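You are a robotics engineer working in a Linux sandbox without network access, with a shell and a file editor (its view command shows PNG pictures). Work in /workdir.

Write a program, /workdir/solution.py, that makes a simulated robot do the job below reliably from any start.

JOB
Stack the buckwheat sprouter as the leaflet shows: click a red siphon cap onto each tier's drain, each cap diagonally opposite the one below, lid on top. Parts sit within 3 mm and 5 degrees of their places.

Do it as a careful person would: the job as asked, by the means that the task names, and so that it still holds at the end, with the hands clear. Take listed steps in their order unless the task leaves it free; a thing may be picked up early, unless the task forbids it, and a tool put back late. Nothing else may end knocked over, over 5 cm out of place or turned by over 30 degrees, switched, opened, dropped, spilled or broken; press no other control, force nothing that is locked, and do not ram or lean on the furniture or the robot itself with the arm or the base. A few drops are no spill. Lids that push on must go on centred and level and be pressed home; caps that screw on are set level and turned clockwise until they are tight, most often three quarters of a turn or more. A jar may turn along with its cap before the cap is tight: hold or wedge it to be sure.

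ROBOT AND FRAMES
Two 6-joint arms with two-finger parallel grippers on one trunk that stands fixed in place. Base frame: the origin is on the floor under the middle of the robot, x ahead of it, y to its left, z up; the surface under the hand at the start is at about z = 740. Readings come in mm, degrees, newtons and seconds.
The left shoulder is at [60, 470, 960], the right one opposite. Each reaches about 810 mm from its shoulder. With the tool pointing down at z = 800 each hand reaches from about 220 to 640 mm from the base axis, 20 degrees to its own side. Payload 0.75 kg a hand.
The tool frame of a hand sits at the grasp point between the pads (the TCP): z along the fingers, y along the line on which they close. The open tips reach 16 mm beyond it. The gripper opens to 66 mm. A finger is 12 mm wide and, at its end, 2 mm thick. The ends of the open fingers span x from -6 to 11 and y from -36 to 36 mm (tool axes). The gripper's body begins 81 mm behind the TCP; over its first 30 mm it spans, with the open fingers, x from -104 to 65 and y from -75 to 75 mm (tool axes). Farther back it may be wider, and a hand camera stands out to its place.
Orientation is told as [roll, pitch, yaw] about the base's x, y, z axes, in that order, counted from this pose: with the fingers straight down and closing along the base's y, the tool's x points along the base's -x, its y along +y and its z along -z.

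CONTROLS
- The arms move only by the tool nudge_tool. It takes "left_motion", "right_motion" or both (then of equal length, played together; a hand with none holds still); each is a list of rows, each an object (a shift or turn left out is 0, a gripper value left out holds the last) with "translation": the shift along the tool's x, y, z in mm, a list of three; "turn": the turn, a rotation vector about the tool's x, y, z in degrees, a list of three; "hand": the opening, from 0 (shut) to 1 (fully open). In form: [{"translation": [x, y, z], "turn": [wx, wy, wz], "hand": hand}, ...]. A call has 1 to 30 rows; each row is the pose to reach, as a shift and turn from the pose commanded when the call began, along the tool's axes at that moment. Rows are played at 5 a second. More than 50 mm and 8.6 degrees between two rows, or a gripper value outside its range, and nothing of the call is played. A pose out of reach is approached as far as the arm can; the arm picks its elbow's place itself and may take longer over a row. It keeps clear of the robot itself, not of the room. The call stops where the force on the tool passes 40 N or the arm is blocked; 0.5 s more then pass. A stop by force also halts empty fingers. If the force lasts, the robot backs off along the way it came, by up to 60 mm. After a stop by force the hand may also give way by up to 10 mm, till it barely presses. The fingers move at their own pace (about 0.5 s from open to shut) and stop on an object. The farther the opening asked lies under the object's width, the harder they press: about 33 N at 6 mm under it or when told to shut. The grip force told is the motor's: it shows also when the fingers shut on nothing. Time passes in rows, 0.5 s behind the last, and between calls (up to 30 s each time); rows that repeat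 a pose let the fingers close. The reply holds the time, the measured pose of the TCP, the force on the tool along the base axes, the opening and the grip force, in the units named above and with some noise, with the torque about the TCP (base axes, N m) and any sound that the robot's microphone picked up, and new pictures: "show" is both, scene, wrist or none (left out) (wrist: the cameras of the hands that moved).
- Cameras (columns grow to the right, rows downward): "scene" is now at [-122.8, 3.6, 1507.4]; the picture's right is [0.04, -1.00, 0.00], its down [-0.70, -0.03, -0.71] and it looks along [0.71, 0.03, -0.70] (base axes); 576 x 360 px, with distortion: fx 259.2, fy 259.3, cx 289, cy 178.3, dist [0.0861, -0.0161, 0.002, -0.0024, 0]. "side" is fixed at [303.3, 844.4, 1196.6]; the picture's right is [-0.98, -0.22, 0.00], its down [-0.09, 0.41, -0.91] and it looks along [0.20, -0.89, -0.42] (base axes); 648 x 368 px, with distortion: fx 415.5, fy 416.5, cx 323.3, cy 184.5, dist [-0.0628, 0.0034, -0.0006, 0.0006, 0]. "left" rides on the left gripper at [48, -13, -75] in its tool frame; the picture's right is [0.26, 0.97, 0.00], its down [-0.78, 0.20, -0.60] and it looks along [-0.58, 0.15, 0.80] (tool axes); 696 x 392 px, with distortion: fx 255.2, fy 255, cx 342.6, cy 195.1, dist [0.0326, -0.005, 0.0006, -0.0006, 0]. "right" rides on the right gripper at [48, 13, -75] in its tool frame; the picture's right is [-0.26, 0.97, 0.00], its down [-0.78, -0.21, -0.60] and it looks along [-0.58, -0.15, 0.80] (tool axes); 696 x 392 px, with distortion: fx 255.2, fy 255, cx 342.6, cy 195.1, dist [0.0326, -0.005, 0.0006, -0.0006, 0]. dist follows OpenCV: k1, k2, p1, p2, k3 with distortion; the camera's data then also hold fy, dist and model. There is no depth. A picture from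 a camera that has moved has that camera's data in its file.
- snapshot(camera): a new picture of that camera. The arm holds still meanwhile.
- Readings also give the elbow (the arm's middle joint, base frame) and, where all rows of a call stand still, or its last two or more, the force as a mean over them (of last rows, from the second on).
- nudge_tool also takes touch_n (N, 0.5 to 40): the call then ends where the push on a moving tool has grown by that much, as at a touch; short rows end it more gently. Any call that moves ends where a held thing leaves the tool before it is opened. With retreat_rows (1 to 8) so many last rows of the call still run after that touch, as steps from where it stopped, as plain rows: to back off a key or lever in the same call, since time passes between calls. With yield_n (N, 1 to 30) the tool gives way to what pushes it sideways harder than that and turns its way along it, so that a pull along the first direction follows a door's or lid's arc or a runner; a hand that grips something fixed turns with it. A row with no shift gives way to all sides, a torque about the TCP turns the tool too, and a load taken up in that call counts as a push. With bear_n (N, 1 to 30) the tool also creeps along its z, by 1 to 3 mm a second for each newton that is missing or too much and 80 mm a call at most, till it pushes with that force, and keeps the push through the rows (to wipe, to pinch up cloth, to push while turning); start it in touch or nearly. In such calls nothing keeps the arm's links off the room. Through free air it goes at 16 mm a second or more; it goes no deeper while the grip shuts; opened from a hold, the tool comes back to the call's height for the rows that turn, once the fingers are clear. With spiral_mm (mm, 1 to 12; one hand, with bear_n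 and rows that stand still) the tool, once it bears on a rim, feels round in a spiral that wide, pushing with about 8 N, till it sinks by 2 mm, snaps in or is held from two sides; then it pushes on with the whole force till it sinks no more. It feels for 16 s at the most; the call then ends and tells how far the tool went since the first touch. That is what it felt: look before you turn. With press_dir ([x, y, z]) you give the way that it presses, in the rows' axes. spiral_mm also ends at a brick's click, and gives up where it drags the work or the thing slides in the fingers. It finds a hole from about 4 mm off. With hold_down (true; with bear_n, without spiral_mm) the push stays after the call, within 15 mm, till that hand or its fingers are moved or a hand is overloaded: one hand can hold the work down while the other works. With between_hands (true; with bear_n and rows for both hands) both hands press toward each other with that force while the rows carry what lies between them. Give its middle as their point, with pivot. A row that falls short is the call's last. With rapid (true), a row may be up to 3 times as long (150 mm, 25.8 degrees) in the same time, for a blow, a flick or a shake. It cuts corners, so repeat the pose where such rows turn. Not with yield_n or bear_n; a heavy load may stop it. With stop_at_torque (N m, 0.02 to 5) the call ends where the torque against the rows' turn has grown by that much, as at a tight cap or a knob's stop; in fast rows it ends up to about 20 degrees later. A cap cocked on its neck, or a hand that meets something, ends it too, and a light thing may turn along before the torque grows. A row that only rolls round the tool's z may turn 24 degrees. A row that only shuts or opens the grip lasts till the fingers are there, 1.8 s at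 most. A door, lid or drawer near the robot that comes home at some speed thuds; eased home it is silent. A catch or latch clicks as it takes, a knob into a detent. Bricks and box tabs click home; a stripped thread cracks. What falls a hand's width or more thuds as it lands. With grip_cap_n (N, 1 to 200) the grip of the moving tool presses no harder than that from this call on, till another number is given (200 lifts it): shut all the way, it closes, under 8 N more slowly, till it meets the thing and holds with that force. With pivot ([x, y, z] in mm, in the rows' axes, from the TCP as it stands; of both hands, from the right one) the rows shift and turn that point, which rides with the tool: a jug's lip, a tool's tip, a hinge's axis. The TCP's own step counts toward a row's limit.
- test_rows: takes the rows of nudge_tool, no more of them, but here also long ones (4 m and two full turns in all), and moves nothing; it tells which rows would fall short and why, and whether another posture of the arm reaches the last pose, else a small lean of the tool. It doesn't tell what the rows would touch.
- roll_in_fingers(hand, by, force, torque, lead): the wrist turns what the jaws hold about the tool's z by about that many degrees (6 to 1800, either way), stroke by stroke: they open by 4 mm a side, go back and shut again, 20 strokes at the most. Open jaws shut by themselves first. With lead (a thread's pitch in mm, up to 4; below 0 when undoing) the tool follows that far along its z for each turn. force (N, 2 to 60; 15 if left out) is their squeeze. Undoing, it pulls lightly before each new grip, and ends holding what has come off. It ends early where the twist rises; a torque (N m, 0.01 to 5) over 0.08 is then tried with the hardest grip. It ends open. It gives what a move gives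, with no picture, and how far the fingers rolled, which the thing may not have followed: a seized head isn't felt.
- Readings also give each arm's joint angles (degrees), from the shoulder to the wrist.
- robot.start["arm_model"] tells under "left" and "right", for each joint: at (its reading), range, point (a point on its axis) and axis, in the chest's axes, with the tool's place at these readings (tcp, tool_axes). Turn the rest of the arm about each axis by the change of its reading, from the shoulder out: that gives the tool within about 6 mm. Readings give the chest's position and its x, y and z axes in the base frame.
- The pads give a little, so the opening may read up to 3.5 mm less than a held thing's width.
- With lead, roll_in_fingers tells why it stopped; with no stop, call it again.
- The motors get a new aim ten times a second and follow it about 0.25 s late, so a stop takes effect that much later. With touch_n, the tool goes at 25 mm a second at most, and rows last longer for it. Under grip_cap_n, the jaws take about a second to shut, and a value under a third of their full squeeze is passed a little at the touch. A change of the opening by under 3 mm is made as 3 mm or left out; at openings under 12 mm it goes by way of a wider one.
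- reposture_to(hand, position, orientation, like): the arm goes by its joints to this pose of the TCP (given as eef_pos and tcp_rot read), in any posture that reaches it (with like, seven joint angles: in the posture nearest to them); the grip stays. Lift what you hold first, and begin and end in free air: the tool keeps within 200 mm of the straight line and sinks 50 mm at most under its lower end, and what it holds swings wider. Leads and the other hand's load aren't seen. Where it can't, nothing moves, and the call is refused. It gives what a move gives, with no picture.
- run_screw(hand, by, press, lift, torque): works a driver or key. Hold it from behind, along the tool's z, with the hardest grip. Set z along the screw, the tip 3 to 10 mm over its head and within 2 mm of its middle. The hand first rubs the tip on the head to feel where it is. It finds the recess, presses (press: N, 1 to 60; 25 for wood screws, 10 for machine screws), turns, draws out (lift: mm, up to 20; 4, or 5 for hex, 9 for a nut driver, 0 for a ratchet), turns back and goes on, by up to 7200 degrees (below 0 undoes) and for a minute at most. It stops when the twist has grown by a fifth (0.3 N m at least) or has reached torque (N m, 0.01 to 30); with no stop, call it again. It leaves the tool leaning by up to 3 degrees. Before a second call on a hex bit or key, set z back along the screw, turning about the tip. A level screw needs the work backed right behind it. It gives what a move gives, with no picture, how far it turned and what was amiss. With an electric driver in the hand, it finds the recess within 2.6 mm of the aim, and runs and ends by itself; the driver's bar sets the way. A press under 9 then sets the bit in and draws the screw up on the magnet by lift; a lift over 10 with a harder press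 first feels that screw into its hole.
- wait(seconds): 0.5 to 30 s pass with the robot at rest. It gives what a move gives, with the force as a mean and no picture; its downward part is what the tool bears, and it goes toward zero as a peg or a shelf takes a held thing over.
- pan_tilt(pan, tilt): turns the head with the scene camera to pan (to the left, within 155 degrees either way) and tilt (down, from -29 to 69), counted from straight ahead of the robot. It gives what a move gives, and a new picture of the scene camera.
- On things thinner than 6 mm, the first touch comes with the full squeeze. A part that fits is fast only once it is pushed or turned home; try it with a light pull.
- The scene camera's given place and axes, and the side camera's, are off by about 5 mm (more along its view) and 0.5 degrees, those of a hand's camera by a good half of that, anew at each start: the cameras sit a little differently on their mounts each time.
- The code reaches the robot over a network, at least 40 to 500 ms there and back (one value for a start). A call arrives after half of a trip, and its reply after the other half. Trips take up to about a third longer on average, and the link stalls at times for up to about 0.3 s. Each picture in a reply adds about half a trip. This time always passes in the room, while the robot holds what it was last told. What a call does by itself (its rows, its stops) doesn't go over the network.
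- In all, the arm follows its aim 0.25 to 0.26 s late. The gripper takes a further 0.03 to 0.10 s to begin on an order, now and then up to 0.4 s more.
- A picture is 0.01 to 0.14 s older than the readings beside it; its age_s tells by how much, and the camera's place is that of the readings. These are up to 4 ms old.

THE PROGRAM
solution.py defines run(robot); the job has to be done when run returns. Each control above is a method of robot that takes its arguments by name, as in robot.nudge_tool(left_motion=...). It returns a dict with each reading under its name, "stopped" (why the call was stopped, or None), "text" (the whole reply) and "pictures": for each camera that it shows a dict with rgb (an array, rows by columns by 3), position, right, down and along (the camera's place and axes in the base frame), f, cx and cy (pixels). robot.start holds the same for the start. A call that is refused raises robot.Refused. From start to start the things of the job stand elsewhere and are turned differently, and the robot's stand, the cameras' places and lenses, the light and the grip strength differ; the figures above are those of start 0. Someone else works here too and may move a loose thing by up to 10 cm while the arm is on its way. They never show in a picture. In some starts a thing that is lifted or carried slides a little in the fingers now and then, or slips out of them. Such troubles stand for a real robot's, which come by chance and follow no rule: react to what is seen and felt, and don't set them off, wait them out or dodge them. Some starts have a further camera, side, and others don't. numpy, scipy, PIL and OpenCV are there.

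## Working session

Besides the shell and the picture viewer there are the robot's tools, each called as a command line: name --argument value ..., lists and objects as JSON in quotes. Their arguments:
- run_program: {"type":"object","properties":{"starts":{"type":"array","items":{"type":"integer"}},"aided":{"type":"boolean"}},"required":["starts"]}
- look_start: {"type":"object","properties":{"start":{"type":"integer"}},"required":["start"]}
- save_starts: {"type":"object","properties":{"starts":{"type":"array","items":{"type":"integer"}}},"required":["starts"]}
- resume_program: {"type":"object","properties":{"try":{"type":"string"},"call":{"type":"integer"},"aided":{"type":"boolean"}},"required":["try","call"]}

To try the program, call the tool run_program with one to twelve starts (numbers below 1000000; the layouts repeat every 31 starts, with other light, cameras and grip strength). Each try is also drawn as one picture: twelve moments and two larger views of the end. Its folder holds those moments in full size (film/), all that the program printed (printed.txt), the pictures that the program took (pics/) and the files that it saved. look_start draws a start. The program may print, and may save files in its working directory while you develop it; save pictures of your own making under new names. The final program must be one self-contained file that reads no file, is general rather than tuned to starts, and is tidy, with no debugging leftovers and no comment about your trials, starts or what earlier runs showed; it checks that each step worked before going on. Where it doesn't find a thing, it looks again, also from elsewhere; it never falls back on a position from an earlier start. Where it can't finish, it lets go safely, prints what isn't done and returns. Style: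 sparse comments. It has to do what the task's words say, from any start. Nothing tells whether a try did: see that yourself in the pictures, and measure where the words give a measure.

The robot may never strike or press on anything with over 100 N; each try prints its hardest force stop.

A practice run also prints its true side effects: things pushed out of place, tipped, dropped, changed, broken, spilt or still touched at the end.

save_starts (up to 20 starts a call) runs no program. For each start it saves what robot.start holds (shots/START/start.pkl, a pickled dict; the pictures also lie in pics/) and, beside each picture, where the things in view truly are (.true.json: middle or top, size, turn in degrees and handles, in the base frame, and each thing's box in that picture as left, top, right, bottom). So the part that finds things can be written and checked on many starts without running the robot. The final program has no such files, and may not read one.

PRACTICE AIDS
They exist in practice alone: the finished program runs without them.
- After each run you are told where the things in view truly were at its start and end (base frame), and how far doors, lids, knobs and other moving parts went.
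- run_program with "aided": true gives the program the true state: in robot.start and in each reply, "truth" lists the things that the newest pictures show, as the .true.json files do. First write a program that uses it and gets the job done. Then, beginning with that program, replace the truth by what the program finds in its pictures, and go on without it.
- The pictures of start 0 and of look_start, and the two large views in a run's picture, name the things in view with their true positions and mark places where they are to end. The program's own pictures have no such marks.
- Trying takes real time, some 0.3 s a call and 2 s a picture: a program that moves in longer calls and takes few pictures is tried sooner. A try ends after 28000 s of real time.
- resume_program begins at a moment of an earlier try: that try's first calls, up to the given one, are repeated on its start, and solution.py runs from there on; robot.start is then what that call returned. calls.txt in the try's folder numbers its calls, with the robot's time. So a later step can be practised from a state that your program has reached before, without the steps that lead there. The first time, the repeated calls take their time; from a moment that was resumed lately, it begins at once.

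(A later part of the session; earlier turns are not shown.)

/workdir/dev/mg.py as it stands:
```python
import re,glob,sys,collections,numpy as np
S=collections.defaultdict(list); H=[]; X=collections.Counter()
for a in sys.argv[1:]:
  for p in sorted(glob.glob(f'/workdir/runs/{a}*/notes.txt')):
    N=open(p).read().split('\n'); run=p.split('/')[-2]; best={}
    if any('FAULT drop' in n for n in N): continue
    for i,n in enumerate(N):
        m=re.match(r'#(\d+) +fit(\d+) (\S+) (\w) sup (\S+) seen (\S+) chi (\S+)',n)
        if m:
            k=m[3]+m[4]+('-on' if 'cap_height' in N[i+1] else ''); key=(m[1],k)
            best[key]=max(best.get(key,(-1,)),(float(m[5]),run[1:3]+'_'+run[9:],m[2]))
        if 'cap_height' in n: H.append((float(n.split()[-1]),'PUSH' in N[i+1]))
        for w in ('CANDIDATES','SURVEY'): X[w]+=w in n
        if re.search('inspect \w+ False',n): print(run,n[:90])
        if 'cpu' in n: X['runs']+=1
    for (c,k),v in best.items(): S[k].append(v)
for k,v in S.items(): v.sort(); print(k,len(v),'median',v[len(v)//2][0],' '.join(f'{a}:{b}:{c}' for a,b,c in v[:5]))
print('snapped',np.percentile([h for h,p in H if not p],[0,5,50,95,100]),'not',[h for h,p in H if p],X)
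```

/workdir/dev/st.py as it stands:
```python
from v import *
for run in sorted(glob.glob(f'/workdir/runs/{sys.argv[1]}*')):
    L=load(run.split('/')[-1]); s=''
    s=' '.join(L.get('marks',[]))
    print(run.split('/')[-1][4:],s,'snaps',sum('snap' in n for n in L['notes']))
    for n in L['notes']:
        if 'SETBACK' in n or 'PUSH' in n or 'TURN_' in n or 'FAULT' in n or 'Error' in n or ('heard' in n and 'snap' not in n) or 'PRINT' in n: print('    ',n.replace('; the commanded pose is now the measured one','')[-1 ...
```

run_program --starts '[36,37,38,39,40,41,42,43,44,45,46,47]' --aided true

```text
start 36: the program ran to its end; ended at 557 s after 269 calls; force stops 0; side effects: none; picture: runs/024_start36/film.png
truly, at the start (base frame, mm): sprouting tier middle [486.0, 184.0, 763.0], turned 2.0 degrees; sprouting tier middle [630.0, 213.0, 763.0], turned -88.0 degrees; sprouting tier middle [594.0, -356.0, 763.0], turned -179.0 degrees; sprouter lid middle [449.0, -349.0, 760.0], turned -89.0 degrees; sprouter drip basin middle [594.0, -41.0, 758.0], turned -133.0 degrees; siphon cap middle [452.0, 313.0, 753.0], turned -88.0 degrees; siphon cap middle [507.0, 315.0, 753.0], turned -88.0 degrees; siphon cap middle [451.0, -464.0, 753.0], turned -89.0 degrees; sprouter parts tray middle [554.0, 231.0, 745.0], turned -88.0 degrees; sprouter fittings tray middle [520.0, -388.0, 745.0], turned -89.0 degrees; sprouter leaflet middle [820.0, -70.0, 873.0], turned -90.0 degrees
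truly, at the end (base frame, mm): sprouting tier middle [300.0, -1.0, 789.0], turned -180.0 degrees; sprouting tier middle [301.0, -1.0, 821.0], turned 0.0 degrees; sprouting tier middle [301.0, 0.0, 853.0], turned -180.0 degrees; sprouter lid middle [300.0, 0.0, 882.0], turned 0.0 degrees; sprouter drip basin middle [300.0, -2.0, 758.0], turned -89.0 degrees; siphon cap middle [330.0, 30.0, 821.0], turned -120.0 degrees; siphon cap middle [271.0, -30.0, 853.0], turned -129.0 degrees; siphon cap middle [271.0, -32.0, 789.0], turned -29.0 degrees; brown gift box lid flap middle [315.0, -689.0, 741.0], turned to 0.0 degrees (shut 90.0, open 0.0); brown gift box left lid wing middle [215.0, -782.0, 741.0], turned to 0.0 degrees (shut 90.0, open 0.0); brown gift box lid middle [315.0, -785.0, 741.0], turned to 0.0 degrees (shut 90.0, open 0.0); sprouter fittings tray middle [520.0, -388.0, 745.0], turned -89.0 degrees; brown gift box right lid wing middle [415.0, -782.0, 741.0], turned to 0.0 degrees (shut 90.0, open 0.0); brown gift box back wall middle [315.0, -886.0, 741.0], turned to -0.0 degrees (shut 90.0, open 0.0); brown gift box left back ear middle [205.0, -886.0, 741.0], turned to 0.0 degrees (shut 90.0, open 0.0)
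truly, parts that move: brown gift box lid flap turns from 90 (shut) to 0 (open) degrees: 0 at the start, 0 to 0 on the way, 0 at the end; brown gift box lid turns from 90 (shut) to 0 (open) degrees: 0 at the start, 0 to 0 on the way, 0 at the end; brown gift box left lid wing turns from 90 (shut) to 0 (open) degrees: 0 at the start, 0 to 0 on the way, 0 at the end; brown gift box right lid wing turns from 90 (shut) to 0 (open) degrees: 0 at the start, 0 to 0 on the way, 0 at the end; brown gift box back wall turns from 90 (shut) to 0 (open) degrees: -0 at the start, -0 to -0 on the way, -0 at the end; brown gift box left back ear turns from 90 (shut) to 0 (open) degrees: 0 at the start, 0 to 0 on the way, 0 at the end; brown gift box right back ear turns from 90 (shut) to 0 (open) degrees: 0 at the start, 0 to 0 on the way, 0 at the end
The sprouter is stacked.

start 37: the program ran to its end; ended at 618 s after 275 calls; force stops 0; side effects: none; picture: runs/024_start37/film.png
truly, at the start (base frame, mm): sprouting tier middle [484.0, 191.0, 763.0], turned 2.0 degrees; sprouting tier middle [628.0, 221.0, 763.0], turned -88.0 degrees; sprouting tier middle [600.0, -363.0, 763.0], turned 177.0 degrees; sprouter lid middle [456.0, -344.0, 760.0], turned -93.0 degrees; sprouter drip basin middle [536.0, -102.0, 758.0], turned -148.0 degrees; siphon cap middle [450.0, 320.0, 753.0], turned -88.0 degrees; siphon cap middle [505.0, 322.0, 753.0], turned -88.0 degrees; siphon cap middle [449.0, -459.0, 753.0], turned -93.0 degrees; sprouter parts tray middle [553.0, 238.0, 745.0], turned -88.0 degrees; sprouter fittings tray middle [524.0, -388.0, 745.0], turned -93.0 degrees
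truly, at the end (base frame, mm): sprouting tier middle [302.0, 2.0, 789.0], turned -90.0 degrees; sprouting tier middle [302.0, 3.0, 853.0], turned -89.0 degrees; sprouting tier middle [302.0, 2.0, 821.0], turned 91.0 degrees; sprouter lid middle [303.0, 3.0, 882.0], turned 1.0 degrees; sprouter drip basin middle [301.0, 1.0, 758.0], turned -180.0 degrees; siphon cap middle [272.0, 32.0, 821.0], turned -117.0 degrees; siphon cap middle [332.0, -27.0, 853.0], turned -117.0 degrees; brown gift box lid flap middle [315.0, -689.0, 741.0], turned to 0.0 degrees (shut 90.0, open 0.0); brown gift box left lid wing middle [215.0, -782.0, 741.0], turned to 0.0 degrees (shut 90.0, open 0.0); brown gift box lid middle [315.0, -785.0, 741.0], turned to 0.0 degrees (shut 90.0, open 0.0); sprouter fittings tray middle [524.0, -388.0, 745.0], turned -93.0 degrees; brown gift box right lid wing middle [415.0, -782.0, 741.0], turned to 0.0 degrees (shut 90.0, open 0.0); brown gift box back wall middle [315.0, -886.0, 741.0], turned to -0.0 degrees (shut 90.0, open 0.0); brown gift box left back ear middle [205.0, -886.0, 741.0], turned to 0.0 degrees (shut 90.0, open 0.0)
truly, parts that move: brown gift box lid flap turns from 90 (shut) to 0 (open) degrees: 0 at the start, 0 to 0 on the way, 0 at the end; brown gift box left lid wing turns from 90 (shut) to 0 (open) degrees: 0 at the start, 0 to 0 on the way, 0 at the end; brown gift box lid turns from 90 (shut) to 0 (open) degrees: 0 at the start, 0 to 0 on the way, 0 at the end; brown gift box right lid wing turns from 90 (shut) to 0 (open) degrees: 0 at the start, 0 to 0 on the way, 0 at the end; brown gift box back wall turns from 90 (shut) to 0 (open) degrees: -0 at the start, -0 to -0 on the way, -0 at the end; brown gift box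 left back ear turns from 90 (shut) to 0 (open) degrees: 0 at the start, 0 to 0 on the way, 0 at the end; brown gift box right back ear turns from 90 (shut) to 0 (open) degrees: 0 at the start, 0 to 0 on the way, 0 at the end
The sprouter is stacked.

start 38: the program ran to its end; ended at 612 s after 299 calls; force stops 0; side effects: none; picture: runs/024_start38/film.png
truly, at the start (base frame, mm): sprouting tier middle [480.0, 208.0, 763.0], turned -2.0 degrees; sprouting tier middle [626.0, 228.0, 763.0], turned -92.0 degrees; sprouting tier middle [589.0, -391.0, 763.0], turned 175.0 degrees; sprouter lid middle [446.0, -369.0, 760.0], turned -95.0 degrees; sprouter drip basin middle [521.0, -75.0, 758.0], turned 84.0 degrees; siphon cap middle [455.0, 339.0, 753.0], turned -92.0 degrees; siphon cap middle [510.0, 337.0, 753.0], turned -92.0 degrees; siphon cap middle [436.0, -484.0, 753.0], turned -95.0 degrees; sprouter parts tray middle [552.0, 251.0, 745.0], turned -92.0 degrees; sprouter fittings tray middle [512.0, -415.0, 745.0], turned -95.0 degrees
truly, at the end (base frame, mm): sprouting tier middle [307.0, 2.0, 789.0], turned -89.0 degrees; sprouting tier middle [307.0, 1.0, 853.0], turned -90.0 degrees; sprouting tier middle [308.0, 1.0, 821.0], turned 91.0 degrees; sprouter lid middle [308.0, 2.0, 882.0], turned 0.0 degrees; sprouter drip basin middle [307.0, 2.0, 758.0], turned -179.0 degrees; siphon cap middle [277.0, 31.0, 821.0], turned -135.0 degrees; siphon cap middle [338.0, -29.0, 853.0], turned -138.0 degrees; siphon cap middle [337.0, -28.0, 789.0], turned -34.0 degrees; brown gift box lid flap middle [315.0, -689.0, 741.0], turned to 0.0 degrees (shut 90.0, open 0.0); sprouter fittings tray middle [512.0, -415.0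, 745.0], turned -95.0 degrees; brown gift box left lid wing middle [215.0, -782.0, 741.0], turned to 0.0 degrees (shut 90.0, open 0.0); brown gift box lid middle [315.0, -785.0, 741.0], turned to 0.0 degrees (shut 90.0, open 0.0); brown gift box right lid wing middle [415.0, -782.0, 741.0], turned to 0.0 degrees (shut 90.0, open 0.0); brown gift box back wall middle [315.0, -886.0, 741.0], turned to -0.0 degrees (shut 90.0, open 0.0); brown gift box left back ear middle [205.0, -886.0, 741.0], turned to 0.0 degrees (shut 90.0, open 0.0)
truly, parts that move: brown gift box lid flap turns from 90 (shut) to 0 (open) degrees: 0 at the start, 0 to 0 on the way, 0 at the end; brown gift box left lid wing turns from 90 (shut) to 0 (open) degrees: 0 at the start, 0 to 0 on the way, 0 at the end; brown gift box lid turns from 90 (shut) to 0 (open) degrees: 0 at the start, 0 to 0 on the way, 0 at the end; brown gift box right lid wing turns from 90 (shut) to 0 (open) degrees: 0 at the start, 0 to 0 on the way, 0 at the end; brown gift box back wall turns from 90 (shut) to 0 (open) degrees: -0 at the start, -0 to -0 on the way, -0 at the end; brown gift box left back ear turns from 90 (shut) to 0 (open) degrees: 0 at the start, 0 to 0 on the way, 0 at the end; brown gift box right back ear turns from 90 (shut) to 0 (open) degrees: 0 at the start, 0 to 0 on the way, 0 at the end
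The sprouter is stacked.

start 39: the program ran to its end; ended at 233 s after 69 calls; force stops 0; side effects: none; picture: runs/024_start39/film.png
truly, at the start (base frame, mm): sprouting tier middle [475.0, 236.0, 763.0], turned -4.0 degrees; sprouting tier middle [621.0, 251.0, 763.0], turned -94.0 degrees; sprouting tier middle [578.0, -301.0, 763.0], turned -176.0 degrees; sprouter lid middle [432.0, -303.0, 760.0], turned -86.0 degrees; sprouter drip basin middle [587.0, -27.0, 758.0], turned -27.0 degrees; siphon cap middle [454.0, 368.0, 753.0], turned -94.0 degrees; siphon cap middle [509.0, 364.0, 753.0], turned -94.0 degrees; siphon cap middle [441.0, -417.0, 753.0], turned -86.0 degrees; sprouter parts tray middle [548.0, 276.0, 745.0], turned -94.0 degrees
truly, at the end (base frame, mm): sprouting tier middle [475.0, 236.0, 763.0], turned -4.0 degrees; sprouting tier middle [621.0, 251.0, 763.0], turned -94.0 degrees; sprouting tier middle [578.0, -301.0, 763.0], turned -176.0 degrees; sprouter lid middle [432.0, -303.0, 760.0], turned -86.0 degrees; sprouter drip basin middle [587.0, -27.0, 758.0], turned -27.0 degrees; siphon cap middle [454.0, 368.0, 753.0], turned -94.0 degrees; siphon cap middle [509.0, 364.0, 753.0], turned -94.0 degrees; siphon cap middle [441.0, -417.0, 753.0], turned -86.0 degrees; brown gift box lid flap middle [315.0, -639.0, 741.0], turned to 0.0 degrees (shut 90.0, open 0.0); brown gift box left lid wing middle [215.0, -732.0, 741.0], turned to 0.0 degrees (shut 90.0, open 0.0); brown gift box lid middle [315.0, -735.0, 741.0], turned to 0.0 degrees (shut 90.0, open 0.0); brown gift box right lid wing middle [415.0, -732.0, 741.0], turned to 0.0 degrees (shut 90.0, open 0.0); sprouter fittings tray middle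 [505.0, -337.0, 745.0], turned -86.0 degrees; brown gift box back wall middle [315.0, -836.0, 741.0], turned to -0.0 degrees (shut 90.0, open 0.0); brown gift box left back ear middle [205.0, -836.0, 741.0], turned to 0.0 degrees (shut 90.0, open 0.0); granola bar middle [510.0, -770.0, 748.0], turned -87.0 degrees
truly, parts that move: brown gift box lid flap turns from 90 (shut) to 0 (open) degrees: 0 at the start, 0 to 0 on the way, 0 at the end; brown gift box lid turns from 90 (shut) to 0 (open) degrees: 0 at the start, 0 to 0 on the way, 0 at the end; brown gift box left lid wing turns from 90 (shut) to 0 (open) degrees: 0 at the start, 0 to 0 on the way, 0 at the end; brown gift box right lid wing turns from 90 (shut) to 0 (open) degrees: 0 at the start, 0 to 0 on the way, 0 at the end; brown gift box back wall turns from 90 (shut) to 0 (open) degrees: -0 at the start, -0 to -0 on the way, -0 at the end; brown gift box right back ear turns from 90 (shut) to 0 (open) degrees: 0 at the start, 0 to 0 on the way, 0 at the end; brown gift box left back ear turns from 90 (shut) to 0 (open) degrees: 0 at the start, 0 to 0 on the way, 0 at the end
Not done: basin, lowest tier, lowest cap, middle tier, middle cap, top tier, top cap, lid, straightening (no hand can reach the basin).

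start 40: the program ran to its end; ended at 696 s after 278 calls; force stops 0; side effects: none; picture: runs/024_start40/film.png
truly, at the start (base frame, mm): sprouting tier middle [482.0, 202.0, 763.0], turned 0.0 degrees; sprouting tier middle [627.0, 226.0, 763.0], turned -90.0 degrees; sprouting tier middle [590.0, -342.0, 763.0], turned 177.0 degrees; sprouter lid middle [446.0, -324.0, 760.0], turned -93.0 degrees; sprouter drip basin middle [556.0, -9.0, 758.0], turned 87.0 degrees; siphon cap middle [453.0, 332.0, 753.0], turned -90.0 degrees; siphon cap middle [508.0, 331.0, 753.0], turned -90.0 degrees; siphon cap middle [440.0, -439.0, 753.0], turned -93.0 degrees; sprouter parts tray middle [552.0, 246.0, 745.0], turned -90.0 degrees; sprouter fittings tray middle [514.0, -368.0, 745.0], turned -93.0 degrees
truly, at the end (base frame, mm): sprouting tier middle [300.0, 4.0, 789.0], turned 180.0 degrees; sprouting tier middle [300.0, 4.0, 821.0], turned 0.0 degrees; sprouting tier middle [301.0, 4.0, 853.0], turned 180.0 degrees; sprouter lid middle [302.0, 4.0, 882.0], turned 0.0 degrees; sprouter drip basin middle [300.0, 3.0, 758.0], turned 180.0 degrees; siphon cap middle [331.0, 34.0, 821.0], turned -125.0 degrees; siphon cap middle [271.0, -26.0, 853.0], turned -121.0 degrees; siphon cap middle [270.0, -26.0, 789.0], turned -38.0 degrees; brown gift box lid flap middle [315.0, -689.0, 741.0], turned to 0.0 degrees (shut 90.0, open 0.0); brown gift box left lid wing middle [215.0, -782.0, 741.0], turned to 0.0 degrees (shut 90.0, open 0.0); brown gift box lid middle [315.0, -785.0, 741.0], turned to 0.0 degrees (shut 90.0, open 0.0); sprouter fittings tray middle [514.0, -368.0, 745.0], turned -93.0 degrees; brown gift box right lid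 wing middle [416.0, -782.0, 741.0], turned to 0.0 degrees (shut 90.0, open 0.0); brown gift box back wall middle [315.0, -886.0, 741.0], turned to -0.0 degrees (shut 90.0, open 0.0); brown gift box left back ear middle [205.0, -886.0, 741.0], turned to 0.0 degrees (shut 90.0, open 0.0)
truly, parts that move: brown gift box lid flap turns from 90 (shut) to 0 (open) degrees: 0 at the start, 0 to 0 on the way, 0 at the end; brown gift box left lid wing turns from 90 (shut) to 0 (open) degrees: 0 at the start, 0 to 0 on the way, 0 at the end; brown gift box lid turns from 90 (shut) to 0 (open) degrees: 0 at the start, 0 to 0 on the way, 0 at the end; brown gift box right lid wing turns from 90 (shut) to 0 (open) degrees: 0 at the start, 0 to 0 on the way, 0 at the end; brown gift box back wall turns from 90 (shut) to 0 (open) degrees: -0 at the start, -0 to -0 on the way, -0 at the end; brown gift box left back ear turns from 90 (shut) to 0 (open) degrees: 0 at the start, 0 to 0 on the way, 0 at the end; brown gift box right back ear turns from 90 (shut) to 0 (open) degrees: 0 at the start, 0 to 0 on the way, 0 at the end
The sprouter is stacked.

start 41: the program ran to its end; ended at 575 s after 258 calls; force stops 0; side effects: none; picture: runs/024_start41/film.png
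truly, at the start (base frame, mm): sprouting tier middle [472.0, 203.0, 763.0], turned -4.0 degrees; sprouting tier middle [619.0, 217.0, 763.0], turned -94.0 degrees; sprouting tier middle [596.0, -331.0, 763.0], turned -177.0 degrees; sprouter lid middle [451.0, -330.0, 760.0], turned -87.0 degrees; sprouter drip basin middle [493.0, -71.0, 758.0], turned -29.0 degrees; siphon cap middle [452.0, 335.0, 753.0], turned -94.0 degrees; siphon cap middle [507.0, 330.0, 753.0], turned -94.0 degrees; siphon cap middle [458.0, -444.0, 753.0], turned -87.0 degrees; sprouter parts tray middle [546.0, 242.0, 745.0], turned -94.0 degrees; sprouter fittings tray middle [523.0, -365.0, 745.0], turned -87.0 degrees
truly, at the end (base frame, mm): sprouting tier middle [301.0, -1.0, 789.0], turned -91.0 degrees; sprouting tier middle [302.0, -1.0, 853.0], turned -91.0 degrees; sprouting tier middle [301.0, -1.0, 821.0], turned 89.0 degrees; sprouter lid middle [302.0, -1.0, 882.0], turned -1.0 degrees; sprouter drip basin middle [301.0, -2.0, 758.0], turned 89.0 degrees; siphon cap middle [272.0, 30.0, 821.0], turned -126.0 degrees; siphon cap middle [331.0, -32.0, 853.0], turned -65.0 degrees; brown gift box lid flap middle [315.0, -689.0, 741.0], turned to 0.0 degrees (shut 90.0, open 0.0); brown gift box left lid wing middle [215.0, -782.0, 741.0], turned to 0.0 degrees (shut 90.0, open 0.0); brown gift box lid middle [315.0, -785.0, 741.0], turned to 0.0 degrees (shut 90.0, open 0.0); sprouter fittings tray middle [523.0, -365.0, 745.0], turned -87.0 degrees; brown gift box right lid wing middle [415.0, -782.0, 741.0], turned to 0.0 degrees (shut 90.0, open 0.0); brown gift box back wall middle [315.0, -886.0, 741.0], turned to -0.0 degrees (shut 90.0, open 0.0); brown gift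 box left back ear middle [205.0, -886.0, 741.0], turned to 0.0 degrees (shut 90.0, open 0.0)
truly, parts that move: brown gift box lid flap turns from 90 (shut) to 0 (open) degrees: 0 at the start, 0 to 0 on the way, 0 at the end; brown gift box left lid wing turns from 90 (shut) to 0 (open) degrees: 0 at the start, 0 to 0 on the way, 0 at the end; brown gift box lid turns from 90 (shut) to 0 (open) degrees: 0 at the start, 0 to 0 on the way, 0 at the end; brown gift box right lid wing turns from 90 (shut) to 0 (open) degrees: 0 at the start, 0 to 0 on the way, 0 at the end; brown gift box back wall turns from 90 (shut) to 0 (open) degrees: -0 at the start, -0 to -0 on the way, -0 at the end; brown gift box left back ear turns from 90 (shut) to 0 (open) degrees: 0 at the start, 0 to 0 on the way, 0 at the end; brown gift box right back ear turns from 90 (shut) to 0 (open) degrees: 0 at the start, 0 to 0 on the way, 0 at the end
The sprouter is stacked.

start 42: the program ran to its end; ended at 602 s after 270 calls; force stops 0; side effects: none; picture: runs/024_start42/film.png
truly, at the start (base frame, mm): sprouting tier middle [485.0, 290.0, 763.0], turned 0.0 degrees; sprouting tier middle [630.0, 315.0, 763.0], turned -90.0 degrees; sprouting tier middle [578.0, -226.0, 763.0], turned -166.0 degrees; sprouter lid middle [434.0, -251.0, 760.0], turned -76.0 degrees; sprouter drip basin middle [534.0, 49.0, 758.0], turned 125.0 degrees; siphon cap middle [455.0, 420.0, 753.0], turned -90.0 degrees; siphon cap middle [510.0, 420.0, 753.0], turned -90.0 degrees; siphon cap middle [462.0, -362.0, 753.0], turned -76.0 degrees; sprouter parts tray middle [555.0, 335.0, 745.0], turned -90.0 degrees; sprouter fittings tray middle [512.0, -273.0, 745.0],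 turned -76.0 degrees
truly, at the end (base frame, mm): sprouting tier middle [300.0, 1.0, 821.0], turned 0.0 degrees; sprouting tier middle [300.0, 0.0, 853.0], turned -180.0 degrees; sprouting tier middle [299.0, 1.0, 789.0], turned 180.0 degrees; sprouter lid middle [300.0, 0.0, 882.0], turned 0.0 degrees; sprouter drip basin middle [300.0, 1.0, 758.0], turned 0.0 degrees; siphon cap middle [330.0, 31.0, 821.0], turned -151.0 degrees; siphon cap middle [270.0, -30.0, 853.0], turned -13.0 degrees; brown gift box lid flap middle [315.0, -589.0, 741.0], turned to 0.0 degrees (shut 90.0, open 0.0); brown gift box left lid wing middle [215.0, -682.0, 741.0], turned to 0.0 degrees (shut 90.0, open 0.0); brown gift box lid middle [315.0, -685.0, 741.0], turned to 0.0 degrees (shut 90.0, open 0.0); brown gift box right lid wing middle [415.0, -682.0, 741.0], turned to 0.0 degrees (shut 90.0, open 0.0); brown gift box back wall middle [315.0, -786.0, 741.0], turned to -0.0 degrees (shut 90.0, open 0.0); brown gift box left back ear middle [205.0, -786.0, 741.0], turned to 0.0 degrees (shut 90.0, open 0.0); granola bar middle [510.0, -720.0, 748.0], turned -87.0 degrees; brown gift box right back ear middle [425.0, -786.0, 741.0], turned to 0.0 degrees (shut 90.0, open 0.0); sprouter parts tray middle [555.0, 335.0, 745.0], turned -90.0 degrees
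truly, parts that move: brown gift box lid flap turns from 90 (shut) to 0 (open) degrees: 0 at the start, 0 to 0 on the way, 0 at the end; brown gift box lid turns from 90 (shut) to 0 (open) degrees: 0 at the start, 0 to 0 on the way, 0 at the end; brown gift box left lid wing turns from 90 (shut) to 0 (open) degrees: 0 at the start, 0 to 0 on the way, 0 at the end; brown gift box right lid wing turns from 90 (shut) to 0 (open) degrees: 0 at the start, 0 to 0 on the way, 0 at the end; brown gift box back wall turns from 90 (shut) to 0 (open) degrees: -0 at the start, -0 to -0 on the way, -0 at the end; brown gift box left back ear turns from 90 (shut) to 0 (open) degrees: 0 at the start, 0 to 0 on the way, 0 at the end; brown gift box right back ear turns from 90 (shut) to 0 (open) degrees: 0 at the start, 0 to 0 on the way, 0 at the end
The sprouter is stacked.

start 43: the program ran to its end; ended at 677 s after 264 calls; force stops 0; side effects: none; picture: runs/024_start43/film.png
truly, at the start (base frame, mm): sprouting tier middle [466.0, 232.0, 763.0], turned -8.0 degrees; sprouting tier middle [613.0, 237.0, 763.0], turned -98.0 degrees; sprouting tier middle [605.0, -326.0, 763.0], turned -175.0 degrees; sprouter lid middle [460.0, -328.0, 760.0], turned -85.0 degrees; sprouter drip basin middle [538.0, -77.0, 758.0], turned 72.0 degrees; siphon cap middle [453.0, 365.0, 753.0], turned -98.0 degrees; siphon cap middle [508.0, 357.0, 753.0], turned -98.0 degrees; siphon cap middle [470.0, -443.0, 753.0], turned -85.0 degrees; sprouter fittings tray middle [533.0, -362.0, 745.0], turned -85.0 degrees; sprouter parts tray middle [541.0, 267.0, 745.0], turned -98.0 degrees
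truly, at the end (base frame, mm): sprouting tier middle [311.0, 1.0, 789.0], turned -90.0 degrees; sprouting tier middle [312.0, 0.0, 853.0], turned -90.0 degrees; sprouting tier middle [311.0, 1.0, 821.0], turned 90.0 degrees; sprouter lid middle [312.0, 1.0, 882.0], turned 0.0 degrees; sprouter drip basin middle [312.0, 0.0, 758.0], turned 0.0 degrees; siphon cap middle [342.0, -30.0, 853.0], turned 82.0 degrees; siphon cap middle [282.0, 31.0, 821.0], turned -164.0 degrees; siphon cap middle [341.0, -29.0, 789.0], turned -25.0 degrees; brown gift box lid flap middle [315.0, -689.0, 741.0], turned to 0.0 degrees (shut 90.0, open 0.0); brown gift box left lid wing middle [215.0, -782.0, 741.0], turned to 0.0 degrees (shut 90.0, open 0.0); brown gift box lid middle [315.0, -785.0, 741.0], turned to 0.0 degrees (shut 90.0, open 0.0); brown gift box right lid wing middle [415.0, -782.0, 741.0], turned to 0.0 degrees (shut 90.0, open 0.0); sprouter fittings tray middle [533.0, -362.0, 745.0], turned -85.0 degrees; sprouter parts tray middle [541.0, 267.0, 745.0], turned -98.0 degrees; brown gift box back wall middle [315.0, -886.0, 741.0], turned to -0.0 degrees (shut 90.0, open 0.0); brown gift box left back ear middle [205.0, -886.0, 741.0], turned to 0.0 degrees (shut 90.0, open 0.0)
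truly, parts that move: brown gift box lid flap turns from 90 (shut) to 0 (open) degrees: 0 at the start, 0 to 0 on the way, 0 at the end; brown gift box left lid wing turns from 90 (shut) to 0 (open) degrees: 0 at the start, 0 to 0 on the way, 0 at the end; brown gift box lid turns from 90 (shut) to 0 (open) degrees: 0 at the start, 0 to 0 on the way, 0 at the end; brown gift box right lid wing turns from 90 (shut) to 0 (open) degrees: 0 at the start, 0 to 0 on the way, 0 at the end; brown gift box back wall turns from 90 (shut) to 0 (open) degrees: -0 at the start, -0 to -0 on the way, -0 at the end; brown gift box left back ear turns from 90 (shut) to 0 (open) degrees: 0 at the start, 0 to 0 on the way, 0 at the end; brown gift box right back ear turns from 90 (shut) to 0 (open) degrees: 0 at the start, 0 to 0 on the way, 0 at the end
The sprouter is stacked.

start 44: the program ran to its end; ended at 597 s after 256 calls; force stops 0; side effects: none; picture: runs/024_start44/film.png
truly, at the start (base frame, mm): sprouting tier middle [485.0, 290.0, 763.0], turned 0.0 degrees; sprouting tier middle [630.0, 315.0, 763.0], turned -90.0 degrees; sprouting tier middle [613.0, -266.0, 763.0], turned 179.0 degrees; sprouter lid middle [468.0, -254.0, 760.0], turned -91.0 degrees; sprouter drip basin middle [531.0, -3.0, 758.0], turned -132.0 degrees; siphon cap middle [455.0, 420.0, 753.0], turned -90.0 degrees; siphon cap middle [510.0, 420.0, 753.0], turned -90.0 degrees; siphon cap middle [466.0, -369.0, 753.0], turned -91.0 degrees; sprouter fittings tray middle [537.0, -295.0, 745.0], turned -91.0 degrees; sprouter parts tray middle [555.0, 335.0, 745.0], turned -90.0 degrees
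truly, at the end (base frame, mm): sprouting tier middle [300.0, -3.0, 789.0], turned -180.0 degrees; sprouting tier middle [300.0, -4.0, 821.0], turned 0.0 degrees; sprouting tier middle [301.0, -3.0, 853.0], turned -180.0 degrees; sprouter lid middle [302.0, -2.0, 882.0], turned 0.0 degrees; sprouter drip basin middle [300.0, -2.0, 758.0], turned -180.0 degrees; siphon cap middle [330.0, 27.0, 821.0], turned -150.0 degrees; siphon cap middle [270.0, -33.0, 789.0], turned -149.0 degrees; siphon cap middle [271.0, -33.0, 853.0], turned -31.0 degrees; brown gift box lid flap middle [315.0, -589.0, 741.0], turned to 0.0 degrees (shut 90.0, open 0.0); brown gift box left lid wing middle [215.0, -682.0, 741.0], turned to 0.0 degrees (shut 90.0, open 0.0); brown gift box lid middle [315.0, -685.0, 741.0], turned to 0.0 degrees (shut 90.0, open 0.0); brown gift box right lid wing middle [415.0, -682.0, 741.0], turned to 0.0 degrees (shut 90.0, open 0.0); brown gift box back wall middle [315.0, -786.0, 741.0], turned to -0.0 degrees (shut 90.0, open 0.0); brown gift box left back ear middle [205.0, -786.0, 741.0], turned to 0.0 degrees (shut 90.0, open 0.0); brown gift box right back ear middle [425.0, -786.0, 741.0], turned to 0.0 degrees (shut 90.0, open 0.0); granola bar middle [510.0, -720.0, 748.0], turned -87.0 degrees
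truly, parts that move: brown gift box lid flap turns from 90 (shut) to 0 (open) degrees: 0 at the start, 0 to 0 on the way, 0 at the end; brown gift box left lid wing turns from 90 (shut) to 0 (open) degrees: 0 at the start, 0 to 0 on the way, 0 at the end; brown gift box lid turns from 90 (shut) to 0 (open) degrees: 0 at the start, 0 to 0 on the way, 0 at the end; brown gift box right lid wing turns from 90 (shut) to 0 (open) degrees: 0 at the start, 0 to 0 on the way, 0 at the end; brown gift box back wall turns from 90 (shut) to 0 (open) degrees: -0 at the start, -0 to -0 on the way, -0 at the end; brown gift box left back ear turns from 90 (shut) to 0 (open) degrees: 0 at the start, 0 to 0 on the way, 0 at the end; brown gift box right back ear turns from 90 (shut) to 0 (open) degrees: 0 at the start, 0 to 0 on the way, 0 at the end
The sprouter is stacked.

start 45: the program ran to its end; ended at 633 s after 269 calls; force stops 0; side effects: none; picture: runs/024_start45/film.png
truly, at the start (base frame, mm): sprouting tier middle [485.0, 240.0, 763.0], turned 0.0 degrees; sprouting tier middle [630.0, 265.0, 763.0], turned -90.0 degrees; sprouting tier middle [618.0, -300.0, 763.0], turned 179.0 degrees; sprouter lid middle [473.0, -287.0, 760.0], turned -91.0 degrees; sprouter drip basin middle [483.0, 41.0, 758.0], turned 51.0 degrees; siphon cap middle [455.0, 370.0, 753.0], turned -90.0 degrees; siphon cap middle [510.0, 370.0, 753.0], turned -90.0 degrees; siphon cap middle [471.0, -402.0, 753.0], turned -91.0 degrees; sprouter parts tray middle [555.0, 285.0, 745.0], turned -90.0 degrees; sprouter fittings tray middle [542.0, -328.0, 745.0], turned -91.0 degrees
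truly, at the end (base frame, mm): sprouting tier middle [300.0, 0.0, 789.0], turned 180.0 degrees; sprouting tier middle [299.0, 1.0, 821.0], turned -1.0 degrees; sprouting tier middle [300.0, 1.0, 853.0], turned 179.0 degrees; sprouter lid middle [301.0, 1.0, 882.0], turned -1.0 degrees; sprouter drip basin middle [300.0, 0.0, 758.0], turned 90.0 degrees; siphon cap middle [270.0, -28.0, 853.0], turned -151.0 degrees; siphon cap middle [330.0, 31.0, 821.0], turned -151.0 degrees; siphon cap middle [269.0, -29.0, 789.0], turned -31.0 degrees; brown gift box lid flap middle [315.0, -639.0, 741.0], turned to 0.0 degrees (shut 90.0, open 0.0); brown gift box left lid wing middle [215.0, -732.0, 741.0], turned to 0.0 degrees (shut 90.0, open 0.0); brown gift box lid middle [315.0, -735.0, 741.0], turned to 0.0 degrees (shut 90.0, open 0.0); brown gift box right lid wing middle [416.0, -732.0, 741.0], turned to 0.0 degrees (shut 90.0, open 0.0); brown gift box back wall middle [315.0, -836.0, 741.0], turned to -0.0 degrees (shut 90.0, open 0.0); brown gift box left back ear middle [205.0, -836.0, 741.0], turned to 0.0 degrees (shut 90.0, open 0.0); sprouter fittings tray middle [542.0, -328.0, 745.0], turned -91.0 degrees; granola bar middle [510.0, -770.0, 748.0], turned -87.0 degrees
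truly, parts that move: brown gift box lid flap turns from 90 (shut) to 0 (open) degrees: 0 at the start, 0 to 0 on the way, 0 at the end; brown gift box left lid wing turns from 90 (shut) to 0 (open) degrees: 0 at the start, 0 to 0 on the way, 0 at the end; brown gift box lid turns from 90 (shut) to 0 (open) degrees: 0 at the start, 0 to 0 on the way, 0 at the end; brown gift box right lid wing turns from 90 (shut) to 0 (open) degrees: 0 at the start, 0 to 0 on the way, 0 at the end; brown gift box back wall turns from 90 (shut) to 0 (open) degrees: -0 at the start, -0 to -0 on the way, -0 at the end; brown gift box left back ear turns from 90 (shut) to 0 (open) degrees: 0 at the start, 0 to 0 on the way, 0 at the end; brown gift box right back ear turns from 90 (shut) to 0 (open) degrees: 0 at the start, 0 to 0 on the way, 0 at the end
The sprouter is stacked.

start 46: the program ran to its end; ended at 541 s after 257 calls; force stops 0; side effects: none; picture: runs/024_start46/film.png
truly, at the start (base frame, mm): sprouting tier middle [467.0, 171.0, 763.0], turned -8.0 degrees; sprouting tier middle [614.0, 176.0, 763.0], turned -98.0 degrees; sprouting tier middle [586.0, -353.0, 763.0], turned -167.0 degrees; sprouter lid middle [442.0, -375.0, 760.0], turned -77.0 degrees; sprouter drip basin middle [546.0, -47.0, 758.0], turned 110.0 degrees; siphon cap middle [454.0, 304.0, 753.0], turned -98.0 degrees; siphon cap middle [509.0, 297.0, 753.0], turned -98.0 degrees; siphon cap middle [467.0, -487.0, 753.0], turned -77.0 degrees; sprouter parts tray middle [542.0, 206.0, 745.0], turned -98.0 degrees; sprouter fittings tray middle [519.0, -399.0, 745.0], turned -77.0 degrees
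truly, at the end (base frame, mm): sprouting tier middle [301.0, -3.0, 789.0], turned 180.0 degrees; sprouting tier middle [302.0, -3.0, 821.0], turned 0.0 degrees; sprouting tier middle [302.0, -2.0, 853.0], turned 179.0 degrees; sprouter lid middle [303.0, -2.0, 882.0], turned -1.0 degrees; sprouter drip basin middle [302.0, -3.0, 758.0], turned 90.0 degrees; siphon cap middle [332.0, 27.0, 821.0], turned -129.0 degrees; siphon cap middle [272.0, -32.0, 853.0], turned -129.0 degrees; siphon cap middle [271.0, -33.0, 789.0], turned -18.0 degrees; brown gift box lid flap middle [315.0, -689.0, 741.0], turned to 0.0 degrees (shut 90.0, open 0.0); brown gift box left lid wing middle [215.0, -782.0, 741.0], turned to 0.0 degrees (shut 90.0, open 0.0); brown gift box lid middle [315.0, -785.0, 741.0], turned to 0.0 degrees (shut 90.0, open 0.0); sprouter fittings tray middle [519.0, -399.0, 745.0], turned -77.0 degrees; brown gift box right lid wing middle [415.0, -782.0, 741.0], turned to 0.0 degrees (shut 90.0, open 0.0); brown gift box back wall middle [315.0, -886.0, 741.0], turned to -0.0 degrees (shut 90.0, open 0.0); brown gift box left back ear middle [205.0, -886.0, 741.0], turned to 0.0 degrees (shut 90.0, open 0.0)
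truly, parts that move: brown gift box lid flap turns from 90 (shut) to 0 (open) degrees: 0 at the start, 0 to 0 on the way, 0 at the end; brown gift box left lid wing turns from 90 (shut) to 0 (open) degrees: 0 at the start, 0 to 0 on the way, 0 at the end; brown gift box lid turns from 90 (shut) to 0 (open) degrees: 0 at the start, 0 to 0 on the way, 0 at the end; brown gift box right lid wing turns from 90 (shut) to 0 (open) degrees: 0 at the start, 0 to 0 on the way, 0 at the end; brown gift box back wall turns from 90 (shut) to 0 (open) degrees: -0 at the start, -0 to -0 on the way, -0 at the end; brown gift box left back ear turns from 90 (shut) to 0 (open) degrees: 0 at the start, 0 to 0 on the way, 0 at the end; brown gift box right back ear turns from 90 (shut) to 0 (open) degrees: 0 at the start, 0 to 0 on the way, 0 at the end
The sprouter is stacked.

start 47: the program ran to its end; ended at 596 s after 249 calls; force stops 0; side effects: none; picture: runs/024_start47/film.png
truly, at the start (base frame, mm): sprouting tier middle [485.0, 227.0, 763.0], turned 2.0 degrees; sprouting tier middle [629.0, 257.0, 763.0], turned -88.0 degrees; sprouting tier middle [594.0, -331.0, 763.0], turned 169.0 degrees; sprouter lid middle [454.0, -292.0, 760.0], turned -101.0 degrees; sprouter drip basin middle [502.0, -69.0, 758.0], turned 69.0 degrees; siphon cap middle [451.0, 356.0, 753.0], turned -88.0 degrees; siphon cap middle [506.0, 358.0, 753.0], turned -88.0 degrees; siphon cap middle [431.0, -405.0, 753.0], turned -101.0 degrees; sprouter parts tray middle [554.0, 275.0, 745.0], turned -88.0 degrees; sprouter fittings tray middle [515.0, -345.0, 745.0], turned -101.0 degrees
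truly, at the end (base frame, mm): sprouting tier middle [307.0, -3.0, 789.0], turned -91.0 degrees; sprouting tier middle [306.0, -4.0, 853.0], turned -91.0 degrees; sprouting tier middle [307.0, -3.0, 821.0], turned 89.0 degrees; sprouter lid middle [306.0, -3.0, 882.0], turned -1.0 degrees; sprouter drip basin middle [306.0, -3.0, 758.0], turned 179.0 degrees; siphon cap middle [277.0, 27.0, 821.0], turned -119.0 degrees; siphon cap middle [336.0, -34.0, 853.0], turned -89.0 degrees; siphon cap middle [336.0, -33.0, 789.0], turned -42.0 degrees; brown gift box lid flap middle [315.0, -689.0, 741.0], turned to 0.0 degrees (shut 90.0, open 0.0); brown gift box left lid wing middle [215.0, -782.0, 741.0], turned to 0.0 degrees (shut 90.0, open 0.0); brown gift box lid middle [315.0, -785.0, 741.0], turned to 0.0 degrees (shut 90.0, open 0.0); sprouter fittings tray middle [515.0, -345.0, 745.0], turned -101.0 degrees; brown gift box right lid wing middle [415.0, -782.0, 741.0], turned to 0.0 degrees (shut 90.0, open 0.0); brown gift box back wall middle [315.0, -886.0, 741.0], turned to -0.0 degrees (shut 90.0, open 0.0); brown gift box left back ear middle [205.0, -886.0, 741.0], turned to 0.0 degrees (shut 90.0, open 0.0); sprouter parts tray middle [554.0, 275.0, 745.0], turned -88.0 degrees
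truly, parts that move: brown gift box lid flap turns from 90 (shut) to 0 (open) degrees: 0 at the start, 0 to 0 on the way, 0 at the end; brown gift box left lid wing turns from 90 (shut) to 0 (open) degrees: 0 at the start, 0 to 0 on the way, 0 at the end; brown gift box lid turns from 90 (shut) to 0 (open) degrees: 0 at the start, 0 to 0 on the way, 0 at the end; brown gift box right lid wing turns from 90 (shut) to 0 (open) degrees: 0 at the start, 0 to 0 on the way, 0 at the end; brown gift box back wall turns from 90 (shut) to 0 (open) degrees: -0 at the start, -0 to -0 on the way, -0 at the end; brown gift box left back ear turns from 90 (shut) to 0 (open) degrees: 0 at the start, 0 to 0 on the way, 0 at the end
The sprouter is stacked.
```

```bash
cd /workdir/dev && python3 st.py 024 | uniq -f1; python3 al.py 024; python3 -W ignore mg.py 024
```

```text
start36 t3 =2 c5 c2 =-0 t2 =2 c5 c0 =0 t1 =1 c6 c-0 =1 =0 l1 =1 s(1.4,0.6) snaps 3
     #227 PUSH_CAP
start37 t3 =3 c4 c1 =0 t3 =1 c4 c0 =-0 t4 =4 c-0 c-0 =0 l2 =1 s(2.0,-0.4) s(0.6,-0.1) snaps 3
start38 t-0 =-1 c5 c2 =0 t2 =1 c4 c1 =1 =-0 t2 =2 c3 c3 =1 =0 l1 =1 s(-1.1,-0.4) snaps 3
     #183 PUSH_CAP
start39  snaps 0
     #45 SETBACK the right arm cannot reach [533.  -8. 805.]
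     #58 SETBACK the basin has moved
     #65 SETBACK no hand can reach the basin
start40 t1 =1 c4 c1 =-0 t0 =0 c4 c1 =0 t-1 =-1 c4 c-0 =-0 l0 =0 s(1.8,-0.8) s(-0.1,-0.5) snaps 3
start41 t1 =0 c3 c1 =-0 t2 =0 c4 c1 =0 t3 =3 c4 c-0 =0 l1 =1 s(1.2,1.8) s(0.2,-0.1) snaps 3
start42 t1 =1 c8 c-1 =-0 t1 =1 c5 c1 =0 t2 =1 c4 c0 =-0 l-1 =-1 s(-0.9,3.0) s(-0.5,0.4) snaps 3
start43 t-1 =-1 c2 c0 =-0 t3 =2 c6 c0 =-0 t3 =3 c1 c0 =0 l1 =1 s(1.4,0.3) snaps 3
start44 t1 =1 c3 c0 =-0 t2 =0 c3 c0 =0 t1 =2 c4 c-1 =-0 l-1 =-0 s(-0.1,-1.5) snaps 3
start45 t1 =1 c4 c0 =-0 t1 =0 c4 c0 =0 t1 =1 c5 c-1 =-0 l-0 =-0 s(1.1,2.5) s(0.6,-0.1) snaps 3
start46 t-0 =-1 c3 c0 =-0 t2 =2 c4 c-0 =-0 t0 =0 c3 c-1 =-0 l-0 =-0 s(-0.3,0.5) snaps 3
start47 t2 =1 c4 c1 =-0 t3 =1 c4 c1 =0 t2 =1 c4 c1 =0 l1 =1 s(-0.2,0.2) snaps 3
024_start36 b300,-2 (0,1) (1,1) (1,2) (0,2) max 2.2
024_start37 b301,1 (1,1) (1,1) (1,2) (2,2) max 2.8
024_start38 b307,2 (0,0) (1,-1) (0,-1) (1,0) max 1.4
tiere 38 median 0.56 0.0:24_37:25 0.0:24_38:25 0.46:24_43:2 0.48:24_40:3 0.5:24_44:3
tiers 258 median 0.8 0.54:24_42:130 0.63:24_43:6 0.65:24_41:66 0.66:24_40:68 0.66:24_43:101
lide 95 median 0.74 0.58:24_40:160 0.62:24_45:22 0.63:24_44:22 0.64:24_43:157 0.65:24_37:20
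basine 61 median 0.44 0.25:24_47:30 0.27:24_39:42 0.28:24_44:34 0.32:24_43:32 0.32:24_44:38
tier*s 132 median 0.79 0.68:24_45:110 0.69:24_43:83 0.7:24_43:79 0.7:24_43:85 0.7:24_44:120
cape 66 median 0.72 0.56:24_40:122 0.58:24_40:124 0.6:24_40:89 0.62:24_36:85 0.62:24_38:91
cap*e 99 median 0.78 0.63:24_41:97 0.63:24_43:99 0.66:24_37:66 0.67:24_38:101 0.68:24_37:99
cape-on 36 median 0.68 0.54:24_40:105 0.55:24_43:138 0.58:24_40:138 0.6:24_38:107 0.6:24_38:110
lid*e 44 median 0.67 0.6:24_43:145 0.6:24_43:149 0.6:24_43:151 0.61:24_44:153 0.62:24_40:145
snapped [-0.4 -0.3  0.   0.4  0.5] not [1.0, 1.3, 1.2] Counter({'CANDIDATES': 21, 'SURVEY': 12, 'runs': 12})
Traceback (most recent call last):
  File "/workdir/dev/al.py", line 24, in <module>
    T=next(T for T in last(L) if stack(T)); print(run.split('/')[-1],show(T),'max %.1f'%max(norm(d) for z,n,d in stack(T)[1]))
                                                                                        ~~~^^^^^^^^^^^^^^^^^^^^^^^^^^^^^^^^^^
ValueError: max() iterable argument is empty
```

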